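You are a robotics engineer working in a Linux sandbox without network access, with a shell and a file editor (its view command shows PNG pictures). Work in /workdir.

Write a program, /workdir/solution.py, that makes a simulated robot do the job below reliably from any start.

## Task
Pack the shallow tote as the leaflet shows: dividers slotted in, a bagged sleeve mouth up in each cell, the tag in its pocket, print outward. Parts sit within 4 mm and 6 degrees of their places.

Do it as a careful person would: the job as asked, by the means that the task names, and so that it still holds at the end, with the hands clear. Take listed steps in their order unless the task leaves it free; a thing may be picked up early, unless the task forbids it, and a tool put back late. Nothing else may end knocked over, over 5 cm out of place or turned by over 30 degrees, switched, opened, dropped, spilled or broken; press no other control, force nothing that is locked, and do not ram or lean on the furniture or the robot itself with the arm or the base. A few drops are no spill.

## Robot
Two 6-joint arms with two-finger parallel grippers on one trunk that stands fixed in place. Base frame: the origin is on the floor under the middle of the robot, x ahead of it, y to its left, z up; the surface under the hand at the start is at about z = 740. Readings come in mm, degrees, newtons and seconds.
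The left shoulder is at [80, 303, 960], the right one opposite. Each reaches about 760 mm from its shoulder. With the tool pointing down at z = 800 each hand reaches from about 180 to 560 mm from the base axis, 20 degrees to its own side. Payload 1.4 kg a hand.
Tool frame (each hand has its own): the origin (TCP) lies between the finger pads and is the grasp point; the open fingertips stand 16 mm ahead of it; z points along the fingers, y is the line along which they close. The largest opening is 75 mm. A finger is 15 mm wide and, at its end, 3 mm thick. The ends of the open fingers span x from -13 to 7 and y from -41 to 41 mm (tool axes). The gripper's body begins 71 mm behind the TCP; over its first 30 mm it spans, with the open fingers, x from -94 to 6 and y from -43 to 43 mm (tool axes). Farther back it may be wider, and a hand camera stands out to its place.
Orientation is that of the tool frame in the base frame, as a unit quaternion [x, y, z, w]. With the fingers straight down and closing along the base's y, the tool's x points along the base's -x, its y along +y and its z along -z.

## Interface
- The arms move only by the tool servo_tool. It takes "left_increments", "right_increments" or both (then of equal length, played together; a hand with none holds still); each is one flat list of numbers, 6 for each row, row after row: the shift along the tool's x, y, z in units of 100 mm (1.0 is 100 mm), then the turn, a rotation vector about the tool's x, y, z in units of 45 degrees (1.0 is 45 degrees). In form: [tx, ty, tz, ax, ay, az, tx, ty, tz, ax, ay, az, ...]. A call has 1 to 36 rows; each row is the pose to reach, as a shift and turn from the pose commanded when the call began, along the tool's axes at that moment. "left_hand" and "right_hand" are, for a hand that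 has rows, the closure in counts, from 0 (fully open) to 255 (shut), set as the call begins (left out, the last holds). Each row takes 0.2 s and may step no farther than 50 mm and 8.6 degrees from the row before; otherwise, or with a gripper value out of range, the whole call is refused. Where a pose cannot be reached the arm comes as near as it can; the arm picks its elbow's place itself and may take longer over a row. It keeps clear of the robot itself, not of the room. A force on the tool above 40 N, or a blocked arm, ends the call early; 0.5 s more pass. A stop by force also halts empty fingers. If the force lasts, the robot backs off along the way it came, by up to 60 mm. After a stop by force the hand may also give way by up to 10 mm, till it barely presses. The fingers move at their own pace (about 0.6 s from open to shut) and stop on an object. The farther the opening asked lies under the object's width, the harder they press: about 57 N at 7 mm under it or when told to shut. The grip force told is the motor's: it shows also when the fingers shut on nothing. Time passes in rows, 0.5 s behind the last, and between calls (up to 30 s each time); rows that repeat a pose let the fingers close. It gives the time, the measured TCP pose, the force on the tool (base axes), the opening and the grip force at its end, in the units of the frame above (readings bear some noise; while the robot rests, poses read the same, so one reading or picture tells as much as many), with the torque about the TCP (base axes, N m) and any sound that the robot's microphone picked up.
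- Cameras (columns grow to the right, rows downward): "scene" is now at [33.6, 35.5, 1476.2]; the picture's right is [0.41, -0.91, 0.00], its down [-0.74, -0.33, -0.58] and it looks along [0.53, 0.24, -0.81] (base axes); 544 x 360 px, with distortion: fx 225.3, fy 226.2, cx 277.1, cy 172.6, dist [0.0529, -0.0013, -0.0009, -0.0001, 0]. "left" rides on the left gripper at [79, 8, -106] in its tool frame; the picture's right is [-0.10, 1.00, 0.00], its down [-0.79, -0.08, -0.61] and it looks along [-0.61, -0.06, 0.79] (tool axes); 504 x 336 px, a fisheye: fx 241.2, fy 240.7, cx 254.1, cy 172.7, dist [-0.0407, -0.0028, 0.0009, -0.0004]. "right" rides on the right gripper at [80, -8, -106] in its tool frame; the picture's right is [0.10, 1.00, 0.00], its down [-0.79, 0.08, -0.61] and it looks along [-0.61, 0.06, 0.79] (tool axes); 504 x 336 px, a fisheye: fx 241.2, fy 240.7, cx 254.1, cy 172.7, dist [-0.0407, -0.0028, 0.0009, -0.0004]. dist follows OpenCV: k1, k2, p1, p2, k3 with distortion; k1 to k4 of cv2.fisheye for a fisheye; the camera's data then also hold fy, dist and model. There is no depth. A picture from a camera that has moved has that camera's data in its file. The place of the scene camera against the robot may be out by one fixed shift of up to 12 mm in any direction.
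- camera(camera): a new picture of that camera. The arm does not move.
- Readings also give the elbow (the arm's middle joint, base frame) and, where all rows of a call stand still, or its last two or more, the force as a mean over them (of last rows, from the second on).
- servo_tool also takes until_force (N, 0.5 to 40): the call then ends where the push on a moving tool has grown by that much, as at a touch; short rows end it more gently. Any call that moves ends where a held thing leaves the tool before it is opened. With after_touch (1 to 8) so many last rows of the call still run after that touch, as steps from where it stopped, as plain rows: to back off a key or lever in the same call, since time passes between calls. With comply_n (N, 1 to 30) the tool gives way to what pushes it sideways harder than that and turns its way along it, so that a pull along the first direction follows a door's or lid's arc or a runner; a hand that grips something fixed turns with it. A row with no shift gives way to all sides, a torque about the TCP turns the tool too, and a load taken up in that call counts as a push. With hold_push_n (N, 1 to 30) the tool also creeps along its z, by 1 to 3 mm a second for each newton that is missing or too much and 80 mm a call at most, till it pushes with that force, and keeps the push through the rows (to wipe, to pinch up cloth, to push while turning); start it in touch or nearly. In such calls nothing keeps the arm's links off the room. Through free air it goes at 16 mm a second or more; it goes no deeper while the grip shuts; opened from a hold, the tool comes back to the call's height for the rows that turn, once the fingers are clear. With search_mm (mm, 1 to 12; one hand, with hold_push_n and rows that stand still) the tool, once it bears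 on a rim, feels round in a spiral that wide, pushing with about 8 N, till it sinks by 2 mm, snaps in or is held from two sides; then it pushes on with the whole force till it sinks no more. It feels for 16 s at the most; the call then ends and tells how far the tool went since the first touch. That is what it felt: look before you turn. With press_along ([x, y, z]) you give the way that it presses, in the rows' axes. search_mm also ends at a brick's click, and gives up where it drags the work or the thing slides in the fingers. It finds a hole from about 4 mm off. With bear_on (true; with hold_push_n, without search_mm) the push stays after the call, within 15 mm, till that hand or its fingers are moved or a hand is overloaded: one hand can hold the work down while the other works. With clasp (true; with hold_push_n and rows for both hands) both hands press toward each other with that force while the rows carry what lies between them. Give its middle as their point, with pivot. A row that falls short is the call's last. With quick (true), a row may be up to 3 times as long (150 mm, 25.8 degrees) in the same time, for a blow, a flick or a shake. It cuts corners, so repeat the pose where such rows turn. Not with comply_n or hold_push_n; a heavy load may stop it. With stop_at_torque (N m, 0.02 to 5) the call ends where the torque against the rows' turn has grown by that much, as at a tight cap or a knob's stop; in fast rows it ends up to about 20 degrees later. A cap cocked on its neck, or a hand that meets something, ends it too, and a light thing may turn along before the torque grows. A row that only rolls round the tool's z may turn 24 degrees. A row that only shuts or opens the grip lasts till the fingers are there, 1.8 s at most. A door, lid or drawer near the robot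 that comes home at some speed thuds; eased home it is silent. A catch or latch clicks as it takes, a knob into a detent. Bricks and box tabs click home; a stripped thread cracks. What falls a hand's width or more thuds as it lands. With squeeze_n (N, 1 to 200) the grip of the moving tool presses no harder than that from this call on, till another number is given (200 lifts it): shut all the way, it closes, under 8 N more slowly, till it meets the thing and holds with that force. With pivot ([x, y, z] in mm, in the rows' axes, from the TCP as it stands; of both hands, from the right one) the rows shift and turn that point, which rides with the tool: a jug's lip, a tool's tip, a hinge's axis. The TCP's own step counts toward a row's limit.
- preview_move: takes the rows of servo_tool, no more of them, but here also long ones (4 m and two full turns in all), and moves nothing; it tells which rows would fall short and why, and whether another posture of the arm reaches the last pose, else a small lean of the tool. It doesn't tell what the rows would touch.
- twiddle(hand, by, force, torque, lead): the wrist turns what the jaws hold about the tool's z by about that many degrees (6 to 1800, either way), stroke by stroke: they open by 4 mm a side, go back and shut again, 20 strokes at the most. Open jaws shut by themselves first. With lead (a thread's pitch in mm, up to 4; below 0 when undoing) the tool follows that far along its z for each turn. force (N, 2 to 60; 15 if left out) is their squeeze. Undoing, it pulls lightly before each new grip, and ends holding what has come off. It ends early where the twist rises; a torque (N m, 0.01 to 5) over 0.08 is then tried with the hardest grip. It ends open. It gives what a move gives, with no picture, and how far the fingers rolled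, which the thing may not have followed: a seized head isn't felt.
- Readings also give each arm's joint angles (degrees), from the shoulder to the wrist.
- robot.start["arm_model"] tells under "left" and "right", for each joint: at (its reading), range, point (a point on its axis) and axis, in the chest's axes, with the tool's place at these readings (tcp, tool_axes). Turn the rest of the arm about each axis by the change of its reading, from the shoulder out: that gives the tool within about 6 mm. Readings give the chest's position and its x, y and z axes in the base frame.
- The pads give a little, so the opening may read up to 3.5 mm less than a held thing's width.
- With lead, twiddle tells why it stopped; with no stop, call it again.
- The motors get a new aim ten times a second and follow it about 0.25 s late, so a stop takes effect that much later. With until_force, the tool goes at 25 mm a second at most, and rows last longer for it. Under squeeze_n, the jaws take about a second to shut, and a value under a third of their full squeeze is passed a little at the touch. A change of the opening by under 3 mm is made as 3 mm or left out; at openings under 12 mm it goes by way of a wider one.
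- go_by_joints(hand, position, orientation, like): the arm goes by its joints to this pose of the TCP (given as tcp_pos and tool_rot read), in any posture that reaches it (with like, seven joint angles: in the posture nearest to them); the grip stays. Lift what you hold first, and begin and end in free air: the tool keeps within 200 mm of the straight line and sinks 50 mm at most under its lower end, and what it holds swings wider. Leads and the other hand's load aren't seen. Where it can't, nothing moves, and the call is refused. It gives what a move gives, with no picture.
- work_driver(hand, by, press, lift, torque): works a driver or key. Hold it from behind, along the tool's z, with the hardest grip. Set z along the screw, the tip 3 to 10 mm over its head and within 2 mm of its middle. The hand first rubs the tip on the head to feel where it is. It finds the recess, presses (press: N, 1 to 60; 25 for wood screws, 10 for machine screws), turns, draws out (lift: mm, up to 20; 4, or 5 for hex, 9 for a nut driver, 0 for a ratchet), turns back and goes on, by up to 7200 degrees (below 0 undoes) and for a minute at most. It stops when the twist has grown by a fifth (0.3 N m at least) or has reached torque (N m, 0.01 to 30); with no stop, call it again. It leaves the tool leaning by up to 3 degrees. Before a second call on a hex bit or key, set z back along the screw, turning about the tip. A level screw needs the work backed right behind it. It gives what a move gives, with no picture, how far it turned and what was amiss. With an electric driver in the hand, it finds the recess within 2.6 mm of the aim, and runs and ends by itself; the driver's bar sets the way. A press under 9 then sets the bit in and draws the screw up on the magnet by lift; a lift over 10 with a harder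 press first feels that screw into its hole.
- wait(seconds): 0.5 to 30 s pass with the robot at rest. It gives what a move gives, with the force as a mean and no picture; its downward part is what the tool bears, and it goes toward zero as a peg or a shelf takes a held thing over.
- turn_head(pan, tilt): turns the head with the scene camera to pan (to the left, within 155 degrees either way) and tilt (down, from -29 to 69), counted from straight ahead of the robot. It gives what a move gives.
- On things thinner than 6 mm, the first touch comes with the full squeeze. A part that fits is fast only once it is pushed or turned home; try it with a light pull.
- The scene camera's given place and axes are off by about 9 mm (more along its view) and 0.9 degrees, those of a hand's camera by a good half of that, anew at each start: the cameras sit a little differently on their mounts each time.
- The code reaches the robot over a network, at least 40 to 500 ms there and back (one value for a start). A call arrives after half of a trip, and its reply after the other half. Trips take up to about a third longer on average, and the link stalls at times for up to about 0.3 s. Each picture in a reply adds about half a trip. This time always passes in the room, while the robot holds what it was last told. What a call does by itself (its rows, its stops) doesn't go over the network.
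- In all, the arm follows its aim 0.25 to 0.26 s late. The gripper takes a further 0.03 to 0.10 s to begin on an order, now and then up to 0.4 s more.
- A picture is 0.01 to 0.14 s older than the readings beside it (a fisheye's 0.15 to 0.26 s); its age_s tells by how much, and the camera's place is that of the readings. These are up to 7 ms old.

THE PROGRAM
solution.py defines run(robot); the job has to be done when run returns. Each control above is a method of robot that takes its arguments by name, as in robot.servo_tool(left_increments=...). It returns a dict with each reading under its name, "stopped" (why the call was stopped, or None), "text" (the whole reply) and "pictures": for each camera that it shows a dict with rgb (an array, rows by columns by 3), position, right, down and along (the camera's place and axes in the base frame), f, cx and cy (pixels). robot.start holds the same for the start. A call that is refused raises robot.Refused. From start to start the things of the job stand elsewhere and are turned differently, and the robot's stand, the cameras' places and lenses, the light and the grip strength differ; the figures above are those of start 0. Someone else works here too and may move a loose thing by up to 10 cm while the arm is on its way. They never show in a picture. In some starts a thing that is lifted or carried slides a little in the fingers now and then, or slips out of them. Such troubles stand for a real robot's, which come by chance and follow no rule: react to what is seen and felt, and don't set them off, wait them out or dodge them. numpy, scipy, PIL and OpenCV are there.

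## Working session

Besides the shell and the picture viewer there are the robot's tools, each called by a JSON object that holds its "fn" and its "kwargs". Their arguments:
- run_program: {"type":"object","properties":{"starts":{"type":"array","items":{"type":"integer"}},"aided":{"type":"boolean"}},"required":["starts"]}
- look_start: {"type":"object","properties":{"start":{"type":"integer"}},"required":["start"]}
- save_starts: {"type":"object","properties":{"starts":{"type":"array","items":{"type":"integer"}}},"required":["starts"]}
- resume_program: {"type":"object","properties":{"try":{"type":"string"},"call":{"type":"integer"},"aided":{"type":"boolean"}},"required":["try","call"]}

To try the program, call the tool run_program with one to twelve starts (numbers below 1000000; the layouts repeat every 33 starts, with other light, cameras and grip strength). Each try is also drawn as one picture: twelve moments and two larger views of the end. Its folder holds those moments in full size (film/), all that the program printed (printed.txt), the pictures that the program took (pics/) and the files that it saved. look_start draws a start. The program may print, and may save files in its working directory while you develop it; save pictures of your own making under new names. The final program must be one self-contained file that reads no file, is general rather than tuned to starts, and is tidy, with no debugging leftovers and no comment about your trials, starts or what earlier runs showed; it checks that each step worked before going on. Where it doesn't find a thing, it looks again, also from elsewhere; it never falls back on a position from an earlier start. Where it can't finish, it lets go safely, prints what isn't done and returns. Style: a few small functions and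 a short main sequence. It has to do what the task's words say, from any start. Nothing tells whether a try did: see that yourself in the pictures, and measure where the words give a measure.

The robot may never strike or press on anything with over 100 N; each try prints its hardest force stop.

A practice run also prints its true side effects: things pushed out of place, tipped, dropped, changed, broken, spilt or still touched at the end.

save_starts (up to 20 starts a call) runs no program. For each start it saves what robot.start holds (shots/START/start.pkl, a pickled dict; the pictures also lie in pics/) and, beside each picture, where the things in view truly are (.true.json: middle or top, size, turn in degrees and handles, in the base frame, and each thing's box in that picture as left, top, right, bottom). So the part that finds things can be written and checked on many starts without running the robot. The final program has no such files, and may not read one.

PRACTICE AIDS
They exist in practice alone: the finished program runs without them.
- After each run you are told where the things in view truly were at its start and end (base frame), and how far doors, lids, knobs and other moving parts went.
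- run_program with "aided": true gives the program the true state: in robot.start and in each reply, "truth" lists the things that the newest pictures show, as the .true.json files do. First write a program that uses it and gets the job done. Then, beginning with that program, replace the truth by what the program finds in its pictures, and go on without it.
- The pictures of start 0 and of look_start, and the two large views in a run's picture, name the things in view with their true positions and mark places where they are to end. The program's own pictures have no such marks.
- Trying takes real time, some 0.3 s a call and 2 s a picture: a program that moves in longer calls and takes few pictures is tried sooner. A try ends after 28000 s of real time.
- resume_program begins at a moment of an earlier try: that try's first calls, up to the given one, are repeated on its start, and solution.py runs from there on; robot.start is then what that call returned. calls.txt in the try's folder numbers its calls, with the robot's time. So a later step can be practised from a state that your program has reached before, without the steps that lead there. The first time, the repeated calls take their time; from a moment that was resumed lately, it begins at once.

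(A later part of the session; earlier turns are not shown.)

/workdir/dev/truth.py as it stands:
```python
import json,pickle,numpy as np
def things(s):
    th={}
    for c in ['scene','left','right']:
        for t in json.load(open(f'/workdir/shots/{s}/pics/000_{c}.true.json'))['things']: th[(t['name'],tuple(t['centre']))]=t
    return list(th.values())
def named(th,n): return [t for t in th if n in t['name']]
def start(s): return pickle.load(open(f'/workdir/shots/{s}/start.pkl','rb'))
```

```bash
cd /workdir; for k in 1 2 3; do (python dev/simplan.py 0 17 $k > /tmp/p0.txt &  python dev/simplan.py 17 33 $k > /tmp/p1.txt; wait); cat /tmp/p0.txt /tmp/p1.txt | grep "FAIL\|Error" | cut -c1-300; done
```

```text
0 FAIL at 12: the tote cannot be brought within reach tote [416.  89.  99.] loose [] 2s
0 FAIL at 12: the tote cannot be brought within reach tote [468. 136. 136.] loose [] 3s
12 FAIL at 12: the tote cannot be brought within reach tote [417.  53. 179.] loose [] 1s
14 FAIL at 12: the tote cannot be brought within reach tote [441.  69.  92.] loose [] 3s
```

{"fn": "run_program", "kwargs": {"starts": [2,9,0], "aided": true}}

```text
start 2: the program crashed; ended at 9 s after 4 calls; force stops 0; side effects: none; picture: runs/013_start2/film.png
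truly, at the start (base frame, mm): shallow blue tote middle [509.0, 57.0, 770.0], turned -13.0 degrees; long divider middle [521.0, -133.0, 768.0], turned -6.0 degrees; cross divider middle [566.0, -186.0, 768.0], turned -6.0 degrees; cross divider middle [561.0, -234.0, 768.0], turned -6.0 degrees; cross divider middle [556.0, -281.0, 768.0], turned -6.0 degrees; green tote tag middle [396.0, -228.0, 783.0], turned -96.0 degrees; small bagged sleeve middle [425.0, 351.0, 755.0], turned -158.0 degrees; small bagged sleeve middle [614.0, 304.0, 755.0], turned -88.0 degrees; small bagged sleeve middle [442.0, 435.0, 755.0], turned 99.0 degrees; small bagged sleeve middle [488.0, 267.0, 755.0], turned 11.0 degrees; small bagged sleeve middle [476.0, 533.0, 755.0], turned 82.0 degrees; small bagged sleeve middle [668.0, 523.0, 755.0], turned 151.0 degrees; small bagged sleeve middle [702.0, 246.0, 755.0], turned 19.0 degrees; small bagged sleeve middle [566.0, 408.0, 755.0], turned -136.0 degrees; divider stand middle [511.0, -204.0, 753.0], turned -96.0 degrees
truly, at the end (base frame, mm): shallow blue tote middle [509.0, 57.0, 770.0], turned -13.0 degrees; long divider middle [521.0, -133.0, 768.0], turned -6.0 degrees; cross divider middle [566.0, -186.0, 768.0], turned -6.0 degrees; cross divider middle [561.0, -234.0, 768.0], turned -6.0 degrees; cross divider middle [556.0, -281.0, 768.0], turned -6.0 degrees; green tote tag middle [396.0, -228.0, 783.0], turned -96.0 degrees; small bagged sleeve middle [425.0, 351.0, 755.0], turned -158.0 degrees; small bagged sleeve middle [614.0, 304.0, 755.0], turned -88.0 degrees; small bagged sleeve middle [442.0, 435.0, 755.0], turned 99.0 degrees; small bagged sleeve middle [488.0, 267.0, 755.0], turned 11.0 degrees;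 small bagged sleeve middle [476.0, 533.0, 755.0], turned 82.0 degrees; small bagged sleeve middle [668.0, 523.0, 755.0], turned 151.0 degrees; small bagged sleeve middle [702.0, 246.0, 755.0], turned 19.0 degrees; small bagged sleeve middle [566.0, 408.0, 755.0], turned -136.0 degrees
calls 4 shots 1 clock 8.8 real 4
Traceback (most recent call last):
  File "solution.py", line 1625, in run
    _p = _Proxy(robot); _run(_p); _score(_p)
                        ~~~~^^^^
  File "solution.py", line 1518, in run
    do_step(bench)
    ~~~~~~~^^^^^^^
  File "solution.py", line 1504, in do_step
    recover(bench)
    ~~~~~~~^^^^^^^
  File "solution.py", line 1587, in g
    try: return f(*a, **k)
                ~^^^^^^^^^
  File "solution.py", line 1496, in recover
    survey(bench)
    ~~~~~~^^^^^^^
  File "solution.py", line 1587, in g
    try: return f(*a, **k)
                ~^^^^^^^^^
  File "solution.py", line 1103, in survey
    shot = bench.look('scene')
  File "solution.py", line 913, in look
    arm.read(reply)
    ~~~~~~~~^^^^^^^
  File "solution.py", line 620, in read
    self.reading, self.opening = tool_reading(reply, self.hand), reply[self.hand + '_gripper_width']
                                 ~~~~~~~~~~~~^^^^^^^^^^^^^^^^^^
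  File "solution.py", line 545, in tool_reading
    pose = shift(*reply[hand + '_tcp_pos'])
                  ~~~~~^^^^^^^^^^^^^^^^^^^
KeyError: 'right_tcp_pos'

start 9: the program crashed; ended at 10 s after 4 calls; force stops 0; side effects: none; picture: runs/013_start9/film.png
truly, at the start (base frame, mm): shallow blue tote middle [411.0, -116.0, 770.0], turned -93.0 degrees; long divider middle [413.0, -316.0, 768.0], turned 2.0 degrees; cross divider middle [465.0, -362.0, 768.0], turned 2.0 degrees; cross divider middle [466.0, -410.0, 768.0], turned 2.0 degrees; cross divider middle [468.0, -458.0, 768.0], turned 2.0 degrees; green tote tag middle [302.0, -427.0, 783.0], turned -88.0 degrees; small bagged sleeve middle [446.0, 437.0, 755.0], turned 46.0 degrees; small bagged sleeve middle [232.0, 15.0, 755.0], turned 171.0 degrees; small bagged sleeve middle [275.0, 240.0, 755.0], turned 71.0 degrees; small bagged sleeve middle [366.0, 123.0, 755.0], turned -157.0 degrees; small bagged sleeve middle [357.0, 279.0, 755.0], turned 127.0 degrees; small bagged sleeve middle [469.0, 276.0, 755.0], turned 176.0 degrees; small bagged sleeve middle [540.0, 89.0, 755.0], turned 72.0 degrees; small bagged sleeve middle [258.0, 93.0, 755.0], turned -69.0 degrees; divider stand middle [413.0, -388.0, 753.0], turned -88.0 degrees
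truly, at the end (base frame, mm): shallow blue tote middle [411.0, -116.0, 770.0], turned -93.0 degrees; long divider middle [413.0, -316.0, 768.0], turned 2.0 degrees; cross divider middle [465.0, -362.0, 768.0], turned 2.0 degrees; cross divider middle [466.0, -410.0, 768.0], turned 2.0 degrees; cross divider middle [468.0, -458.0, 768.0], turned 2.0 degrees; green tote tag middle [302.0, -427.0, 783.0], turned -88.0 degrees; small bagged sleeve middle [446.0, 437.0, 755.0], turned 46.0 degrees; small bagged sleeve middle [232.0, 15.0, 755.0], turned 171.0 degrees; small bagged sleeve middle [275.0, 240.0, 755.0], turned 71.0 degrees; small bagged sleeve middle [366.0, 123.0, 755.0], turned -157.0 degrees; small bagged sleeve middle [357.0, 279.0, 755.0], turned 127.0 degrees; small bagged sleeve middle [469.0, 276.0, 755.0], turned 176.0 degrees; small bagged sleeve middle [540.0, 89.0, 755.0], turned 72.0 degrees; small bagged sleeve middle [258.0, 93.0, 755.0], turned -69.0 degrees; divider stand middle [413.0, -388.0, 753.0], turned -88.0 degrees
calls 4 shots 1 clock 9.8 real 6
Traceback (most recent call last):
  File "solution.py", line 1625, in run
    _p = _Proxy(robot); _run(_p); _score(_p)
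                        ~~~~^^^^
  File "solution.py", line 1518, in run
    do_step(bench)
    ~~~~~~~^^^^^^^
  File "solution.py", line 1504, in do_step
    recover(bench)
    ~~~~~~~^^^^^^^
  File "solution.py", line 1587, in g
    try: return f(*a, **k)
                ~^^^^^^^^^
  File "solution.py", line 1496, in recover
    survey(bench)
    ~~~~~~^^^^^^^
  File "solution.py", line 1587, in g
    try: return f(*a, **k)
                ~^^^^^^^^^
  File "solution.py", line 1103, in survey
    shot = bench.look('scene')
  File "solution.py", line 913, in look
    arm.read(reply)
    ~~~~~~~~^^^^^^^
  File "solution.py", line 620, in read
    self.reading, self.opening = tool_reading(reply, self.hand), reply[self.hand + '_gripper_width']
                                 ~~~~~~~~~~~~^^^^^^^^^^^^^^^^^^
  File "solution.py", line 545, in tool_reading
    pose = shift(*reply[hand + '_tcp_pos'])
                  ~~~~~^^^^^^^^^^^^^^^^^^^
KeyError: 'right_tcp_pos'

start 0: the program crashed; ended at 9 s after 4 calls; force stops 0; side effects: none; picture: runs/013_start0/film.png
truly, at the start (base frame, mm): shallow blue tote middle [538.0, 149.0, 770.0], turned 170.0 degrees; long divider middle [503.0, -108.0, 768.0], turned 8.0 degrees; cross divider middle [559.0, -148.0, 768.0], turned 8.0 degrees; cross divider middle [565.0, -196.0, 768.0], turned 8.0 degrees; cross divider middle [572.0, -243.0, 768.0], turned 8.0 degrees; green tote tag middle [403.0, -229.0, 783.0], turned -82.0 degrees; small bagged sleeve middle [574.0, 343.0, 755.0], turned 9.0 degrees; small bagged sleeve middle [411.0, 347.0, 755.0], turned 87.0 degrees; small bagged sleeve middle [525.0, 475.0, 755.0], turned -41.0 degrees; small bagged sleeve middle [335.0, 460.0, 755.0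], turned 125.0 degrees; small bagged sleeve middle [419.0, 482.0, 755.0], turned 146.0 degrees; small bagged sleeve middle [649.0, 459.0, 755.0], turned 60.0 degrees; small bagged sleeve middle [530.0, 586.0, 755.0], turned 17.0 degrees; small bagged sleeve middle [322.0, 224.0, 755.0], turned -52.0 degrees; divider stand middle [510.0, -179.0, 753.0], turned -82.0 degrees
truly, at the end (base frame, mm): shallow blue tote middle [538.0, 149.0, 770.0], turned 170.0 degrees; long divider middle [503.0, -108.0, 768.0], turned 8.0 degrees; cross divider middle [559.0, -148.0, 768.0], turned 8.0 degrees; cross divider middle [565.0, -196.0, 768.0], turned 8.0 degrees; cross divider middle [572.0, -243.0, 768.0], turned 8.0 degrees; green tote tag middle [403.0, -229.0, 783.0], turned -82.0 degrees; small bagged sleeve middle [574.0, 343.0, 755.0], turned 9.0 degrees; small bagged sleeve middle [411.0, 347.0, 755.0], turned 87.0 degrees; small bagged sleeve middle [525.0, 475.0, 755.0], turned -41.0 degrees; small bagged sleeve middle [335.0, 460.0, 755.0], turned 125.0 degrees; small bagged sleeve middle [419.0, 482.0, 755.0], turned 146.0 degrees; small bagged sleeve middle [649.0, 459.0, 755.0], turned 60.0 degrees; small bagged sleeve middle [530.0, 586.0, 755.0], turned 17.0 degrees; small bagged sleeve middle [322.0, 224.0, 755.0], turned -52.0 degrees; yellow grease tin middle [415.0, -745.0, 755.0], turned -100.0 degrees; blue bearing box middle [370.0, -840.0, 751.0], turned -84.0 degrees
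calls 4 shots 1 clock 8.9 real 5
Traceback (most recent call last):
  File "solution.py", line 1625, in run
    _p = _Proxy(robot); _run(_p); _score(_p)
                        ~~~~^^^^
  File "solution.py", line 1518, in run
    do_step(bench)
    ~~~~~~~^^^^^^^
  File "solution.py", line 1504, in do_step
    recover(bench)
    ~~~~~~~^^^^^^^
  File "solution.py", line 1587, in g
    try: return f(*a, **k)
                ~^^^^^^^^^
  File "solution.py", line 1496, in recover
    survey(bench)
    ~~~~~~^^^^^^^
  File "solution.py", line 1587, in g
    try: return f(*a, **k)
                ~^^^^^^^^^
  File "solution.py", line 1103, in survey
    shot = bench.look('scene')
  File "solution.py", line 913, in look
    arm.read(reply)
    ~~~~~~~~^^^^^^^
  File "solution.py", line 620, in read
    self.reading, self.opening = tool_reading(reply, self.hand), reply[self.hand + '_gripper_width']
                                 ~~~~~~~~~~~~^^^^^^^^^^^^^^^^^^
  File "solution.py", line 545, in tool_reading
    pose = shift(*reply[hand + '_tcp_pos'])
                  ~~~~~^^^^^^^^^^^^^^^^^^^
KeyError: 'right_tcp_pos'
```

```bash
cd /workdir; ls; ls src dev 2>/dev/null; wc -l src/*.py dev/*.py 2>/dev/null; cat dev/build.py
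```

```text
dev
pics
runs
shots
solution.py
src
start0
dev:
backs.pkl
base0.py
base1.py
build.py
data.py
ed.py
fit0.py
fits.py
kin.py
layouts.pkl
log.py
mont.py
score.py
simplan.py
sol.py
t_pocket.py
t_survey.py
truth.py
viz.py

src:
a_geo.py
b_models.py
c_vision.py
d_arm.py
e_find.py
f_bench.py
g_survey.py
h_plan.py
i_job.py
   147 src/a_geo.py
   169 src/b_models.py
   231 src/c_vision.py
   140 src/d_arm.py
   100 src/e_find.py
   190 src/f_bench.py
   132 src/g_survey.py
   172 src/h_plan.py
   241 src/i_job.py
    37 dev/base0.py
    26 dev/base1.py
     6 dev/build.py
     5 dev/data.py
     8 dev/ed.py
    54 dev/fit0.py
    27 dev/fits.py
    80 dev/kin.py
   103 dev/log.py
    13 dev/mont.py
     1 dev/score.py
    49 dev/simplan.py
  1522 dev/sol.py
    27 dev/t_pocket.py
    11 dev/t_survey.py
     8 dev/truth.py
    11 dev/viz.py
  3510 total
"""usage: build.py [extra dev files...]  -> /workdir/solution.py and /workdir/dev/sol.py (importable, no extras)"""
import sys,glob
body=''.join(open(f).read() for f in sorted(glob.glob('/workdir/src/[a-z]_*.py')))
open('/workdir/dev/sol.py','w').write(body)
if sys.argv[1:]!=['-']:
    open('/workdir/solution.py','w').write(body+''.join('\n\n'+open('/workdir/dev/'+f).read() for f in sys.argv[1:]))
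```

```bash
cd /workdir; cat src/a_geo.py src/b_models.py
```

```text
import copy
from collections import namedtuple
from functools import partial

import cv2
import numpy as np
from scipy.spatial.transform import Rotation

# Lengths are in mm and angles in degrees. Poses are 4 x 4 matrices, or arrays of them.
TABLE = 740.
HANDS = ('right', 'left')
OTHER = {'right': 'left', 'left': 'right'}
SIDE = {'right': -1., 'left': 1.}
X, Y, Z = 0, 1, 2


# ---------------------------------------------------------------- geometry

def shift(x=0., y=0., z=0.):
    offset = np.stack(np.broadcast_arrays(x, y, z), -1)
    pose = np.tile(np.eye(4), offset.shape[:-1] + (1, 1))
    pose[..., :3, 3] = offset
    return pose


def turn(axis, angle):
    angle = np.radians(angle)
    i, j = (axis + 1) % 3, (axis + 2) % 3
    pose = np.tile(np.eye(4), np.shape(angle) + (1, 1))
    pose[..., i, i] = pose[..., j, j] = np.cos(angle)
    pose[..., j, i], pose[..., i, j] = np.sin(angle), -np.sin(angle)
    return pose


def on_table(place):
    """Pose of a thing that stands at (x, y, yaw)."""
    place = np.asarray(place, float)
    return shift(place[..., 0], place[..., 1], TABLE) @ turn(Z, place[..., 2])


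def downward(yaw=0., lean=0.):
    """A tool that points down and leans toward the heading yaw, its camera trailing."""
    return turn(Z, yaw) @ turn(Y, 180. - np.asarray(lean, float))


def twist(vector):
    """Pose from a shift and a rotation vector."""
    vector = np.asarray(vector, float)
    pose = shift(vector[..., X], vector[..., Y], vector[..., Z])
    pose[..., :3, :3] = Rotation.from_rotvec(np.radians(vector[..., 3:])).as_matrix()
    return pose


def untwist(pose):
    rotation = Rotation.from_matrix(pose[..., :3, :3]).as_rotvec(degrees=True)
    return np.concatenate([pose[..., :3, 3], rotation], -1)


def apply(pose, points):
    return np.asarray(points, float) @ np.swapaxes(pose[..., :3, :3], -1, -2) + (
        pose[..., None, :3, 3] if pose.ndim > 2 else pose[:3, 3])


def angle_of(x, y):
    return np.degrees(np.arctan2(y, x))


def wrap(angle):
    return (angle + 180.) % 360. - 180.


def grid(*axes):
    return np.stack(np.meshgrid(*axes, indexing='ij'), -1).reshape(-1, len(axes)).astype(float)


def slope(function, at, step=.01):
    """Value and Jacobian of a function that maps rows to rows."""
    values = function(at + step * np.eye(len(at) + 1, len(at), -1))
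    return values[0], (values[1:] - values[0]).T / step


def unit(vectors):
    return vectors / (norm(vectors, axis=-1, keepdims=True) + 1e-9)


inv, norm = np.linalg.inv, np.linalg.norm


# ---------------------------------------------------------------- arm kinematics

UPPER_ARM, FOREARM, FOREARM_BEND, WRIST = 264., 252.2, 13.76, 74.
WRIST_TO_TCP = np.array([44., 0., 166.3])
JOINT_LOW = np.array([-110., -88., 2., -88., -88., -118.])
JOINT_HIGH = np.array([110., 118., 175., 88., 88., 118.])
DECK_LOW, DECK_HIGH = np.array([-90., -440., 800.]), np.array([160., 440., 870.])
CAMERA_BODY = np.array([86., 0., -116.])


def arm_base(hand):
    return np.array([60., 300. * SIDE[hand], 960.])


def arm_frames(hand, joints):
    """Poses of the shoulder, the elbow, the two wrist joints and the tool."""
    swing, raised, bent, pitch, side, roll = np.moveaxis(joints, -1, 0)
    shoulder = shift(*arm_base(hand)) @ turn(Z, swing) @ shift(20.) @ turn(Y, raised)
    elbow = shoulder @ shift(z=UPPER_ARM) @ turn(Y, bent - FOREARM_BEND)
    wrist = elbow @ shift(z=FOREARM) @ turn(Y, pitch + FOREARM_BEND)
    flange = wrist @ shift(z=WRIST) @ turn(X, -side) @ turn(Z, -roll)
    return shoulder, elbow, wrist, flange, flange @ shift(*WRIST_TO_TCP)


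def forward(hand, joints):
    return arm_frames(hand, joints)[-1]


def inverse(hand, tool):
    """Joint angles for a tool pose, and the room left to the nearest limit (in about mm)."""
    flange = tool[..., :3, 3] - tool[..., :3, :3] @ WRIST_TO_TCP - arm_base(hand)
    swing = angle_of(flange[..., X], flange[..., Y])
    axes = turn(Z, -swing) @ tool
    pitch = angle_of(-axes[..., Z, Z], -axes[..., X, Z])
    side = np.degrees(np.arcsin(np.clip(axes[..., Y, Z], -1, 1)))
    roll = angle_of(axes[..., Y, Y], -axes[..., Y, X])
    out = norm(flange[..., :2], axis=-1) - 20. + WRIST * np.sin(np.radians(pitch))
    up = flange[..., Z] + WRIST * np.cos(np.radians(pitch))
    span = np.hypot(out, up)
    bend = np.arccos(np.clip((span ** 2 - UPPER_ARM ** 2 - FOREARM ** 2) / (2 * UPPER_ARM * FOREARM), -1, 1))
    raised = angle_of(up, out) - angle_of(UPPER_ARM + FOREARM * np.cos(bend), FOREARM * np.sin(bend))
    bent = np.degrees(bend) + FOREARM_BEND
    joints = np.stack([swing, raised, bent, 180. + pitch - raised - bent, side, roll], -1)
    limits = 2.5 * np.minimum(joints - JOINT_LOW, JOINT_HIGH - joints).min(-1)
    return joints, np.minimum(np.minimum(UPPER_ARM + FOREARM - span, out - 150.), limits)


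def room(hand, tool):
    """The room to the arm's limits, and between its camera and the deck that the arms stand on."""
    camera = (tool @ shift(*CAMERA_BODY))[..., :3, 3] - DECK_HIGH - 25.
    return np.minimum(inverse(hand, tool)[1], np.maximum(camera[..., X], camera[..., Z]))


def gravity_torques(hand, joints):
    """Relative load of the arm's weight on each joint."""
    def height(angles):
        _, elbow, wrist, _, tool = arm_frames(hand, angles)
        return 1.5 * elbow[..., Z, 3] + 1.2 * wrist[..., Z, 3] + (tool @ shift(-44., 0., -110.))[..., Z, 3]
    return -slope(height, joints)[1] * np.degrees(.001)


# ---------------------------------------------------------------- the things of the job
# The tote's frame is on the table under its middle, with the pocket toward -y.
# A flat part's frame is in the middle of its top edge, x along it, and a tag's print faces -y.
# A sleeve's frame is in the middle of its mouth.

TOTE_HALF, TOTE_INSIDE, TOTE_FOOT = np.array([150., 100.]), np.array([138., 88.]), np.array([147.5, 97.])
RIM, FLOOR = 60., 4.
STAND_HALF, STAND_TOP = np.array([152.5, 95.]), 8.
SLEEVE_RADIUS, SLEEVE_HEIGHT = 24., 30.


def blueness(rgb):
    return rgb[..., 2] - rgb[..., 0]


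def is_blue(rgb):
    return 100. * (blueness(rgb) > .5 * (rgb[..., 2] + 10.))


def yellowness(rgb):
    return np.minimum(rgb[..., 0], rgb[..., 1]) - rgb[..., 2]


def greenness(rgb):
    return 2. * (rgb[..., 1] - np.maximum(rgb[..., 0], rgb[..., 2]))


def whiteness(rgb):
    return rgb[..., 0] - .4 * rgb[..., 2]


def brightness(rgb):
    return (rgb[..., 0] + rgb[..., 1]) / 2.


def not_black(rgb):
    return np.minimum(rgb.max(-1), 130.)


# edges(eye) gives rows of point, direction, and the side on which the feature is higher.
Model = namedtuple('Model', 'edges feature rough_feature')


def segment(start, end, high_side, spacing=5.):
    start, end = np.array(start, float), np.array(end, float)
    count = max(5, int(norm(end - start) / spacing))
    points = start + (end - start) * (np.arange(count)[:, None] + .5) / count
    return np.hstack([points, np.tile(np.r_[unit(end - start), high_side], (count, 1))])


def rectangle(half, z, spacing=5.):
    """The four sides of a level rectangle, in the order +x, -x, +y, -y."""
    x, y = half
    return ([segment([s * x, -y, z], [s * x, y, z], [-s, 0, 0], spacing) for s in (1, -1)]
            + [segment([-x, s * y, z], [x, s * y, z], [0, -s, 0], spacing) for s in (1, -1)])


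def placed(pose, edges):
    return np.hstack([apply(pose, edges[:, :3]), edges[:, 3:6] @ pose[:3, :3].T, edges[:, 6:] @ pose[:3, :3].T])


def inverted(edges):
    return edges * np.repeat([1., 1., -1.], 3)


def box_outline(eye, middle, half, spacing=3.):
    edges = []
    for along in (X, Y, Z):
        i, j = (along + 1) % 3, (along + 2) % 3
        for si, sj in grid((-1, 1), (-1, 1)):
            if (si * (eye[i] - middle[i]) > half[i]) != (sj * (eye[j] - middle[j]) > half[j]):
                corner = np.zeros(3)
                corner[[i, j]] = si * half[i], sj * half[j]
                reach = np.eye(3)[along] * half[along]
                edges.append(segment(middle + corner - reach, middle + corner + reach, -unit(corner), spacing))
    return np.vstack(edges)


def tote_edges(eye):
    """The tote's outline: the rim of the far walls and the foot of the near ones."""
    edges = [np.zeros((0, 9))]
    for rim, foot in zip(rectangle(TOTE_HALF, RIM), rectangle(TOTE_FOOT, 0.)):
        outside = (rim[0, :3] - eye) @ rim[0, 6:]
        if not 0. <= outside <= 25.:
            edges.append(foot if outside > 0. else rim)
    edges = np.vstack(edges)
    at_pocket = (abs(edges[:, X]) < 52.) & (abs(edges[:, Y]) > 95.) & (edges[:, Y] * eye[Y] > -4000.)
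    return edges[~at_pocket]


TOTE_MODEL = Model(tote_edges, blueness, is_blue)


def stand_model(flats):
    """The dark plate, and the bright top edges of the flat parts in it."""
    def edges(eye):
        plate = box_outline(eye, np.array([0., 0., STAND_TOP / 2]), np.r_[STAND_HALF, STAND_TOP / 2], 5.)
        tops = [placed(flat.clip, np.vstack(rectangle(flat.size[:2] / 2, 0.)[2:])) for flat in flats]
        return np.vstack([inverted(plate)] + tops)
    return Model(edges, brightness, brightness)


def flat_model(size, feature):
    half = np.array(size) / 2
    return Model(lambda eye: box_outline(eye, half * [0, 0, -1], half), feature, feature)


def sleeve_edges(eye):
    """A sleeve's mouth, and the near half of its foot."""
    out, along = np.moveaxis(turn(Z, np.arange(0., 360., 5.))[:, :3, :2], -1, 0)
    mouth = np.hstack([out * (SLEEVE_RADIUS - .3), along, -out])
    foot = placed(shift(z=-SLEEVE_HEIGHT), mouth)
    return np.vstack([mouth, foot[out @ eye > SLEEVE_RADIUS + 10.]])


SLEEVE_MODEL = Model(sleeve_edges, brightness, brightness)


def finger_model(opening):
    front = np.array([[6.9, 2.43, 14.], [6.9, 5.3, -2.], [6.9, 7.49, -14.], [6.9, 14.18, -30.], [6.9, 24.54, -55.]])
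    back = np.array([[-4.73, 0., 13.], [-12.22, 0., 5.], [-19.92, 0., -5.], [-29.33, 0., -20.], [-42.48, 0., -40.]])
    one = np.vstack([segment(line[i], line[i + 1], [0, side, 0]) for line, side in ((front, 1), (back, -1)) for i in range(4)]
                    + [segment([5.15, .9, 16.], [5.15, 2.1, 16.], [0, 0, 1])])
    one[:, Y] += opening / 2
    return Model(lambda eye: np.vstack([one, one * np.tile([1, -1, 1], 3)]), not_black, not_black)


def box_points(low, high):
    return grid(*np.linspace(low, high, 5).T)


def gripper_hulls(opening):
    """Point sets in the tool's frame whose hulls cover the gripper in a picture."""
    tip = np.array([[7, 0, 16], [7, 3, 16], [-5, 3, 14], [-5, 0, 14], [7, 0, -14], [7, 8, -14], [-26, 0, -14], [-26, 8, -14]])
    root = np.vstack([tip[4:], [[7, 0, -70], [7, 30, -60], [-65, 0, -70], [-65, 30, -70]]])
    fingers = [(part + [0, opening / 2, 0]) * [1, s, 1] for part in (tip, root) for s in (1, -1)]
    return fingers + [box_points([-94, -45, -110], [7, 45, -70])]


def grasps(offsets, height, leans, flips=(0., 180.)):
    """Tool poses in a part's frame."""
    flip, offset, lean = grid(flips, offsets, leans).T
    return turn(Z, flip) @ shift(-offset, 0., height) @ downward(0., lean)


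# turns: how a part may be turned in its seat; clip: where it stands in the stand.
Part = namedtuple('Part', 'name size model grasps turns clip')
LEANS = (0., 9., 17., 25.)
LONG = Part('long divider', np.array([274., 4., 40.]), flat_model([274., 4., 40.], yellowness),
            grasps([35.], -4., LEANS), (0., 180.), shift(2.5, 72., 48.))
CROSSES = [Part('cross divider', np.array([174., 4., 40.]), flat_model([174., 4., 40.], whiteness),
                grasps([32., 50.], -4., LEANS), (0., 180.), shift(52.5, y, 48.)) for y in (24., -24., -72.)]
TAG = Part('tag', np.array([74., 3., 70.]), flat_model([74., 3., 15.], greenness),
           grasps([0.], 1., LEANS), (0.,), shift(-112.5, -35., 78.) @ turn(Z, -90.))
SLEEVE = Part('sleeve', np.array([2 * SLEEVE_RADIUS, 2 * SLEEVE_RADIUS, SLEEVE_HEIGHT]), SLEEVE_MODEL,
              grasps([0.], 2., LEANS, [0.]), grid([0., 180.], [-30., -15., 0., 15., 30.]).sum(1), None)
TABLE_GRASPS = np.vstack([SLEEVE.grasps, grasps([6.], 2., (35., 44., 51.), [0.])])

Step = namedtuple('Step', 'part seat')
STEPS = ([Step(LONG, shift(z=FLOOR + 40.))]
         + [Step(cross, shift(x, 0., FLOOR + 40.) @ turn(Z, 90.)) for cross, x in zip(CROSSES, (0., -69., 69.))]
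         + [Step(SLEEVE, shift(x, y, FLOOR + SLEEVE_HEIGHT)) for y in (44.5, -44.5) for x in (-104., -34.5, 34.5, 104.)]
         + [Step(TAG, shift(0., -102.2, 80.))])


def upright_sleeve(spot):
    return shift(*spot[:2], TABLE + SLEEVE_HEIGHT)
```

```bash
cd /workdir; cat src/c_vision.py src/d_arm.py
```

```text
# ---------------------------------------------------------------- pictures

def sample(image, pixels):
    flat = np.asarray(pixels, np.float32).reshape(len(pixels), -1, 2)
    values = cv2.remap(image, flat[..., 0], flat[..., 1], cv2.INTER_LINEAR)
    return values.reshape(pixels.shape[:-1] + image.shape[2:])


def blur(image, sigma):
    return cv2.GaussianBlur(np.asarray(image, np.float32), (0, 0), sigma)


class Shot:
    """A picture, with the camera's pose as the robot reads it."""

    def __init__(self, camera, picture):
        self.camera, self.picture = camera, picture
        self.rgb = picture['rgb'].astype(np.float32)
        self.told = shift(*picture['position'])
        self.told[:3, :3] = Rotation.from_matrix(np.array([picture[k] for k in ('right', 'down', 'along')]).T).as_matrix()
        rows, columns = np.indices(self.rgb.shape[:2])
        self.clear = np.zeros(rows.shape, np.float32)
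        self.clear[2:-2, 2:-2] = 1.
        if picture['model'] == 'fisheye':
            self.clear *= np.hypot(columns - picture['cx'], rows - picture['cy']) < columns.max() / 2 - 5

    def project(self, points):
        """Pixels of points in the camera's frame."""
        lens, k = self.picture, self.picture['dist']
        radius = np.maximum(norm(points[..., :2], axis=-1), 1e-9)
        if lens['model'] == 'fisheye':
            angle = np.arctan2(radius, points[..., Z])
            scale = angle * np.polyval([k[3], k[2], k[1], k[0], 1.], np.minimum(angle, 1.3) ** 2) / radius
            x, y = points[..., X] * scale, points[..., Y] * scale
        else:
            depth = np.maximum(points[..., Z], radius / 3)
            a, b = points[..., X] / depth, points[..., Y] / depth
            square = a * a + b * b
            scale = np.polyval([k[4], k[1], k[0], 1.], square)
            x = a * scale + 2 * k[2] * a * b + k[3] * (square + 2 * a * a)
            y = b * scale + 2 * k[3] * a * b + k[2] * (square + 2 * b * b)
        return np.stack([lens['cx'] + lens['f'] * x, lens['cy'] + lens['fy'] * y], -1)

    def without(self, hulls):
        """The clear part of the picture, less the hulls of point sets in the camera's frame."""
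        covered = np.zeros(self.clear.shape, np.uint8)
        for points in hulls:
            points = points[points[:, Z] > 5.]
            if len(points) > 2:
                cv2.fillConvexPoly(covered, cv2.convexHull(self.project(points).round().astype(np.int32)), 1)
        return self.clear * (1 - cv2.dilate(covered, np.ones((5, 5), np.uint8)))


# ---------------------------------------------------------------- fitting a model's edges to a picture

Fit = namedtuple('Fit', 'offset spread surprise found share even_share')
EDGE_CONTRAST = 7.


def edge_pixels(shot, pose, edges):
    """Pixels of edge points, and the normals there that point to the high side."""
    pixels, ahead, high = (shot.project(apply(pose, edges[:, :3] + step)) for step in (0., edges[:, 3:6], edges[:, 6:]))
    normals = unit(ahead - pixels)[:, ::-1] * [-1, 1]
    return pixels, normals * np.sign(((high - pixels) * normals).sum(1, keepdims=True))


def edge_peaks(image, clear, pixels, normals, reach):
    """Strength and exact place of the rising edges that cross each normal, in steps of half a pixel."""
    steps = np.arange(-2 * reach - 3, 2 * reach + 4) / 2
    places = pixels[:, None] + normals[:, None] * steps[:, None]
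    along = normals[:, None, ::-1] * [-1, 1]
    before, middle, after = (sample(image, places + k * along) for k in (-1, 0, 1))
    level = (before + middle + after) / 3
    rise = level[:, 4:] - level[:, :-4]
    low, peak, high = rise[:, :-2], rise[:, 1:-1], rise[:, 2:]
    good = (peak >= low) & (peak > high) & (peak > 1.5 * abs(after - before)[:, 3:-3]) & (peak > EDGE_CONTRAST)
    good &= sample(clear, places)[:, 3:-3] > .99
    return peak * good, steps[3:-3] + .25 * (low - high) / np.minimum(low - 2 * peak + high, -1e-6)


def best_trial(strength, jacobian, spread):
    """The random offset that lays the most model points on edges."""
    count = strength.shape[1]
    hits = cv2.dilate(np.minimum(strength / (4 * EDGE_CONTRAST), 1.), np.ones((1, 1 + 2 * (count // 16)), np.uint8))
    random = np.random.default_rng(0)
    draws = random.normal(size=(3000, 6)) * np.linspace(0., 1.5, 3000)[:, None]
    moves = draws @ np.linalg.cholesky(spread).T @ jacobian.T
    columns = np.clip(np.round(2 * moves).astype(int) + count // 2, 0, count - 1)
    return moves[(hits[np.arange(len(hits)), columns].sum(1) - .3 * (draws ** 2).sum(1)).argmax()]


def fit_edges(shot, model, pose, prior):
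    """Refines a pose in the camera's frame, given the covariance of its error.

    The even share tells how much was found of the edges that run along the model's worst axis.
    """
    fine, rough = blur(model.feature(shot.rgb), .6), blur(model.rough_feature(shot.rgb), 1.)
    offset, spread, widest, reach = np.zeros(6), prior, None, None
    for _ in range(10):
        edges = model.edges(inv(pose @ twist(offset))[:3, 3])
        pixels, normals = edge_pixels(shot, pose @ twist(offset), edges)
        seen = sample(shot.clear, pixels) > .99
        if seen.sum() < 10:
            return Fit(offset, prior, 0., 0, 0., 0.)
        points, pixels, normals = edges[seen, :3], pixels[seen], normals[seen]

        def across(offsets):
            return ((shot.project(apply(pose @ twist(offsets), points)) - pixels) * normals).sum(-1)

        jacobian = slope(across, offset)[1]
        if widest is None:
            reach = widest = int(np.clip(3 * np.sqrt(np.percentile((jacobian @ prior * jacobian).sum(1), 90)), 5, 48))
        strength, place = edge_peaks(rough if reach > 8 else fine, shot.clear, pixels, normals, reach)
        guess = best_trial(strength, jacobian, prior * (reach / widest) ** 2) if reach > 3 else np.zeros(len(points))
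        gate = max(reach / 3, 1.5)
        merit = np.sqrt(strength) * np.maximum(1 - ((place - guess[:, None]) / gate) ** 2, 0.)
        found, target = merit.max(1) > 0, place[np.arange(len(points)), merit.argmax(1)]
        miss = guess - target
        for _ in range(4):
            weight = found / (1 + (2 * miss / gate) ** 2) ** 2 / gate ** 2 * min(2., 200. / len(points))
            moved, jacobian = slope(across, offset)
            spread = inv(jacobian.T * weight @ jacobian + inv(prior))
            offset = offset - spread @ (jacobian.T * weight @ (moved - target) + inv(prior) @ offset)
            miss = across(offset) - target
        if reach == 2:
            break
        reach = max(2, int(reach * .6))
    found &= abs(miss) < .8
    runs = abs(edges[seen, 3:6]).argmax(1)
    shares = [found[runs == axis].mean() for axis in (X, Y, Z) if (runs == axis).sum() >= 15]
    return Fit(offset, spread, np.sqrt(offset @ inv(prior) @ offset), found.sum(), found.mean(), min(shares + [found.mean()]))


# ---------------------------------------------------------------- what is believed of the arms and the things

LEAST_DOUBT = np.diag(np.repeat([.1, .02], 3) ** 2)
ARM_ERRORS = dict(offset=[1., 1.5, 1.5, 2., 2., 2.], sag=[.01, 1.5, 2., 3., 3., .01],
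                  play=[.15, .15, .15, .2, .2, .2], mount=[3.5, 3.5, 7.5, .35, .35, .35])


class Belief:
    """A Kalman filter over the errors of the arms and cameras and the places of the things."""

    def __init__(self, start):
        sigmas = {(hand, error): sigma for hand in HANDS for error, sigma in ARM_ERRORS.items()}
        sigmas.update(scene=[6., 6., 9., .8, .8, .8], tote=[1.] * 3, stand=[1.] * 3, part=[1.] * 6)
        ends = np.cumsum([len(sigma) for sigma in sigmas.values()])
        self.index = {key: slice(end - len(sigma), end) for (key, sigma), end in zip(sigmas.items(), ends)}
        self.mean, self.cov = np.zeros(ends[-1]), np.diag(np.concatenate(list(sigmas.values())) ** 2)
        self.mount = {hand: inv(tool_reading(start, hand)) @ Shot(hand, start['pictures'][hand]).told for hand in HANDS}
        self.joints = {hand: inverse(hand, tool_reading(start, hand))[0] for hand in HANDS}
        self.anchor, self.part = None, np.eye(4)

    def __getitem__(self, key):
        return self.mean[self.index[key]].copy()

    def loosen(self, key, sigma, keep=1.):
        """Adds doubt to some values, and keeps only a share of what was known of them."""
        where = self.index[key]
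        self.mean[where] *= keep
        self.cov[where] *= keep
        self.cov[:, where] *= keep
        self.cov[where, where] += np.diag(np.square(sigma))

    def reset(self, key, value, sigma):
        self.loosen(key, sigma, keep=0.)
        self.mean[self.index[key]] = value

    def track(self, anchor, pose, sigma):
        """Follows the part that lies at this pose in the frame of a hand or a thing."""
        self.anchor, self.part = anchor, pose
        self.reset('part', 0., sigma)

    def moved(self, hand, joints):
        keep = np.exp(-np.sqrt(norm(joints - self.joints[hand]) / 15.))
        self.loosen((hand, 'play'), np.sqrt(1 - keep ** 2) * np.array(ARM_ERRORS['play']), keep)
        self.joints[hand] = joints

    def joint_errors(self, hand, joints, state):
        offset, sag, play = (state[..., self.index[hand, error]] for error in ('offset', 'sag', 'play'))
        return offset + play + sag * gravity_torques(hand, joints)

    def pose(self, name, state=None):
        state = self.mean if state is None else state
        if name in HANDS:
            return forward(name, self.joints[name] + self.joint_errors(name, self.joints[name], state))
        if name == 'part':
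            anchor = self.pose(self.anchor, state) if self.anchor else np.eye(4)
            return anchor @ self.part @ twist(state[..., self.index[name]])
        return on_table(state[..., self.index[name]])

    def camera(self, shot, state=None):
        state = self.mean if state is None else state
        if shot.camera not in HANDS:
            return shot.told @ twist(state[..., self.index['scene']])
        return self.pose(shot.camera, state) @ self.mount[shot.camera] @ twist(state[..., self.index[shot.camera, 'mount']])

    def relative(self, shot, name):
        """A thing's pose in the camera's frame, and how it depends on the state."""
        def seen(state):
            return inv(self.camera(shot, state)) @ self.pose(name, state)
        pose = seen(self.mean)
        return pose, slope(lambda states: untwist(inv(pose) @ seen(states)), self.mean)[1]

    def fit(self, shot, name, model):
        pose, jacobian = self.relative(shot, name)
        return fit_edges(shot, model, pose, jacobian @ self.cov @ jacobian.T + LEAST_DOUBT)

    def observe(self, shot, name, model, least_share=.5, least_even_share=.3, doubts=()):
        """Fits a model to the picture, with these further doubts, and takes a sound result in. Tells if it did."""
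        before = self.cov.copy()
        for key, sigma in doubts:
            self.loosen(key, sigma)
        fit = self.fit(shot, name, model)
        if fit.found < 15 or fit.share < least_share or fit.even_share < least_even_share or fit.surprise > 3.8:
            self.cov = before
            return False
        jacobian = self.relative(shot, name)[1]
        prior = jacobian @ self.cov @ jacobian.T + LEAST_DOUBT
        gain = self.cov @ jacobian.T @ inv(prior)
        self.mean = self.mean + gain @ fit.offset
        self.cov = self.cov - gain @ (prior - fit.spread) @ gain.T
        return True


def tool_reading(reply, hand):
    pose = shift(*reply[hand + '_tcp_pos'])
    pose[:3, :3] = Rotation.from_quat(reply[hand + '_tool_rot']).as_matrix()
    return pose


# ---------------------------------------------------------------- moving an arm

FULL_OPENING = 75.
TRAVEL_HEIGHT = TABLE + 135.
FRICTION_LEAD = np.array([.2, .4, 0., 0., .25, .15])
FAST, SLOW = 35., 8.


def polar(hand, tool):
    """A tool pose as azimuth, radius, height, heading against the azimuth, bank and lean."""
    x, y, _ = tool[:3, 3] - arm_base(hand)
    heading, bank, pitch = Rotation.from_matrix((tool @ turn(Y, 180.))[:3, :3]).as_euler('ZXY', degrees=True)
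    return np.array([angle_of(x, y), np.hypot(x, y), tool[Z, 3], wrap(heading - angle_of(x, y)), bank, -pitch])


def from_polar(hand, values):
    azimuth, radius, height, heading, bank, lean = np.moveaxis(np.asarray(values, float), -1, 0)
    return (shift(*arm_base(hand)[:2]) @ turn(Z, azimuth) @ shift(radius, 0., height)
            @ turn(Z, heading) @ turn(X, bank) @ downward(0., lean))


def within_reach(hand, values):
    """The pose, drawn toward the shoulder as far as it takes to reach it."""
    poses = from_polar(hand, values - np.arange(0., 90., 2.)[:, None] * np.eye(6)[1])
    return poses[np.minimum(room(hand, poses), 5.).argmax()]


def row_count(change, step):
    return int(np.ceil(max(norm(change[:3]) / step, norm(change[3:]) / min(step / 3, 7.), .01)))


def straight(start, goal, step):
    change = untwist(inv(start) @ goal)
    return start @ twist(np.linspace(0., change, row_count(change, step) + 1)[1:])


def route(hand, start, goal, height=TRAVEL_HEIGHT):
    """Poses that lead up, round the shoulder at a safe height, and down to the goal."""
    ends = np.array([polar(hand, start), polar(hand, goal)])
    ends[:, 2] = np.maximum(ends[:, 2], height)
    change = ends[1] - ends[0]
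    swing = abs(change[0]) * np.radians(ends[:, 1].max())
    count = row_count(np.r_[swing, change[1:3], change[0] + change[3], change[4:]], FAST)
    poses = [start]
    for pose in [within_reach(hand, values) for values in np.linspace(*ends, count + 1)] + [goal]:
        poses.extend(straight(poses[-1], pose, 1.2 * FAST))
    return np.array(poses[1:])


def rest_pose(hand):
    return from_polar(hand, [75. * SIDE[hand], 290., TABLE + 250., 0., 0., 10.])


class Trouble(Exception):
    """A step did not go as it should."""


class Arm:
    """Moves one arm to true poses, allowing for what is known of its errors."""

    def __init__(self, robot, belief, hand):
        self.robot, self.belief, self.hand = robot, belief, hand
        self.aim, self.gripping = tool_reading(robot.start, hand), False
        self.read(robot.start)

    @property
    def tool(self):
        return self.belief.pose(self.hand)

    def read(self, reply):
        self.reading, self.opening = tool_reading(reply, self.hand), reply[self.hand + '_gripper_width']
        self.belief.moved(self.hand, inverse(self.hand, self.reading)[0])
        if self.gripping and self.opening < .7:
            self.gripping = False
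            raise Trouble(f'what the {self.hand} hand held has slipped out')

    def as_read(self, pose):
        """The joint readings at which the tool truly has this pose."""
        joints = inverse(self.hand, pose)[0]
        return joints - self.belief.joint_errors(self.hand, joints, self.belief.mean)

    def servo(self, aims, **options):
        rows = untwist(inv(self.aim) @ aims) / np.repeat([100., 45.], 3)
        reply = self.robot.servo_tool(**{self.hand + '_increments': rows.ravel().tolist()}, **options)
        self.aim = tool_reading(reply, self.hand) if reply['stopped'] else aims[-1]
        self.read(reply)
        if reply['stopped']:
            raise Trouble(f"the {self.hand} arm stopped: {reply['stopped']}")

    def follow(self, poses, free=True):
        """Goes through the poses. In free air, what the arm falls short is made up in the next move."""
        joints = np.array([self.belief.joints[self.hand]] + [self.as_read(pose) for pose in poses])
        leads = FRICTION_LEAD * np.clip(np.diff(joints, axis=0) / .15, -1., 1.)
        aims = [self.aim]
        for aim in forward(self.hand, joints[1:] + leads):
            aims.extend(straight(aims[-1], aim, 48.))
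        aims = np.array(aims[1:] + 2 * aims[-1:])
        for first in range(0, len(aims), 36):
            self.servo(aims[first:first + 36])
        if free:
            short = untwist(inv(forward(self.hand, joints[-1])) @ self.reading)
            self.aim = self.aim @ twist(short * min(.5, 4. / norm(short)))

    def move(self, goals, step=SLOW, free=True):
        """Goes in straight lines from goal to goal."""
        poses = [self.tool]
        for goal in goals:
            poses.extend(straight(poses[-1], goal, step))
        self.follow(poses[1:], free)

    def reach(self, goal, tolerance):
        """Goes straight to a pose in free air, and makes sure that it got there."""
        for _ in range(3):
            self.move([goal])
            miss = norm((self.tool - goal)[:3, 3])
            if miss < tolerance:
                return
        if miss > 2.5 * tolerance:
            raise Trouble(f'something is in the way of the {self.hand} hand')

    def rise(self, height):
        self.move([shift(z=height) @ self.tool], free=False)

    def rest(self):
        self.follow(route(self.hand, self.tool, rest_pose(self.hand)))

    def set_opening(self, opening):
        self.gripping = False
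        self.servo(np.array([self.aim]), **{self.hand + '_hand': int(round(255 * (1 - opening / FULL_OPENING)))})

    def grip(self, name, width):
        """Shuts the fingers on something of this width, and opens them again if that is not what they meet."""
        before = self.opening
        self.set_opening(0.)
        if not max(width - 4., .8) < self.opening < width + 3.:
            self.set_opening(before)
            raise Trouble(f'the {name} was not gripped')
        self.gripping = True
```

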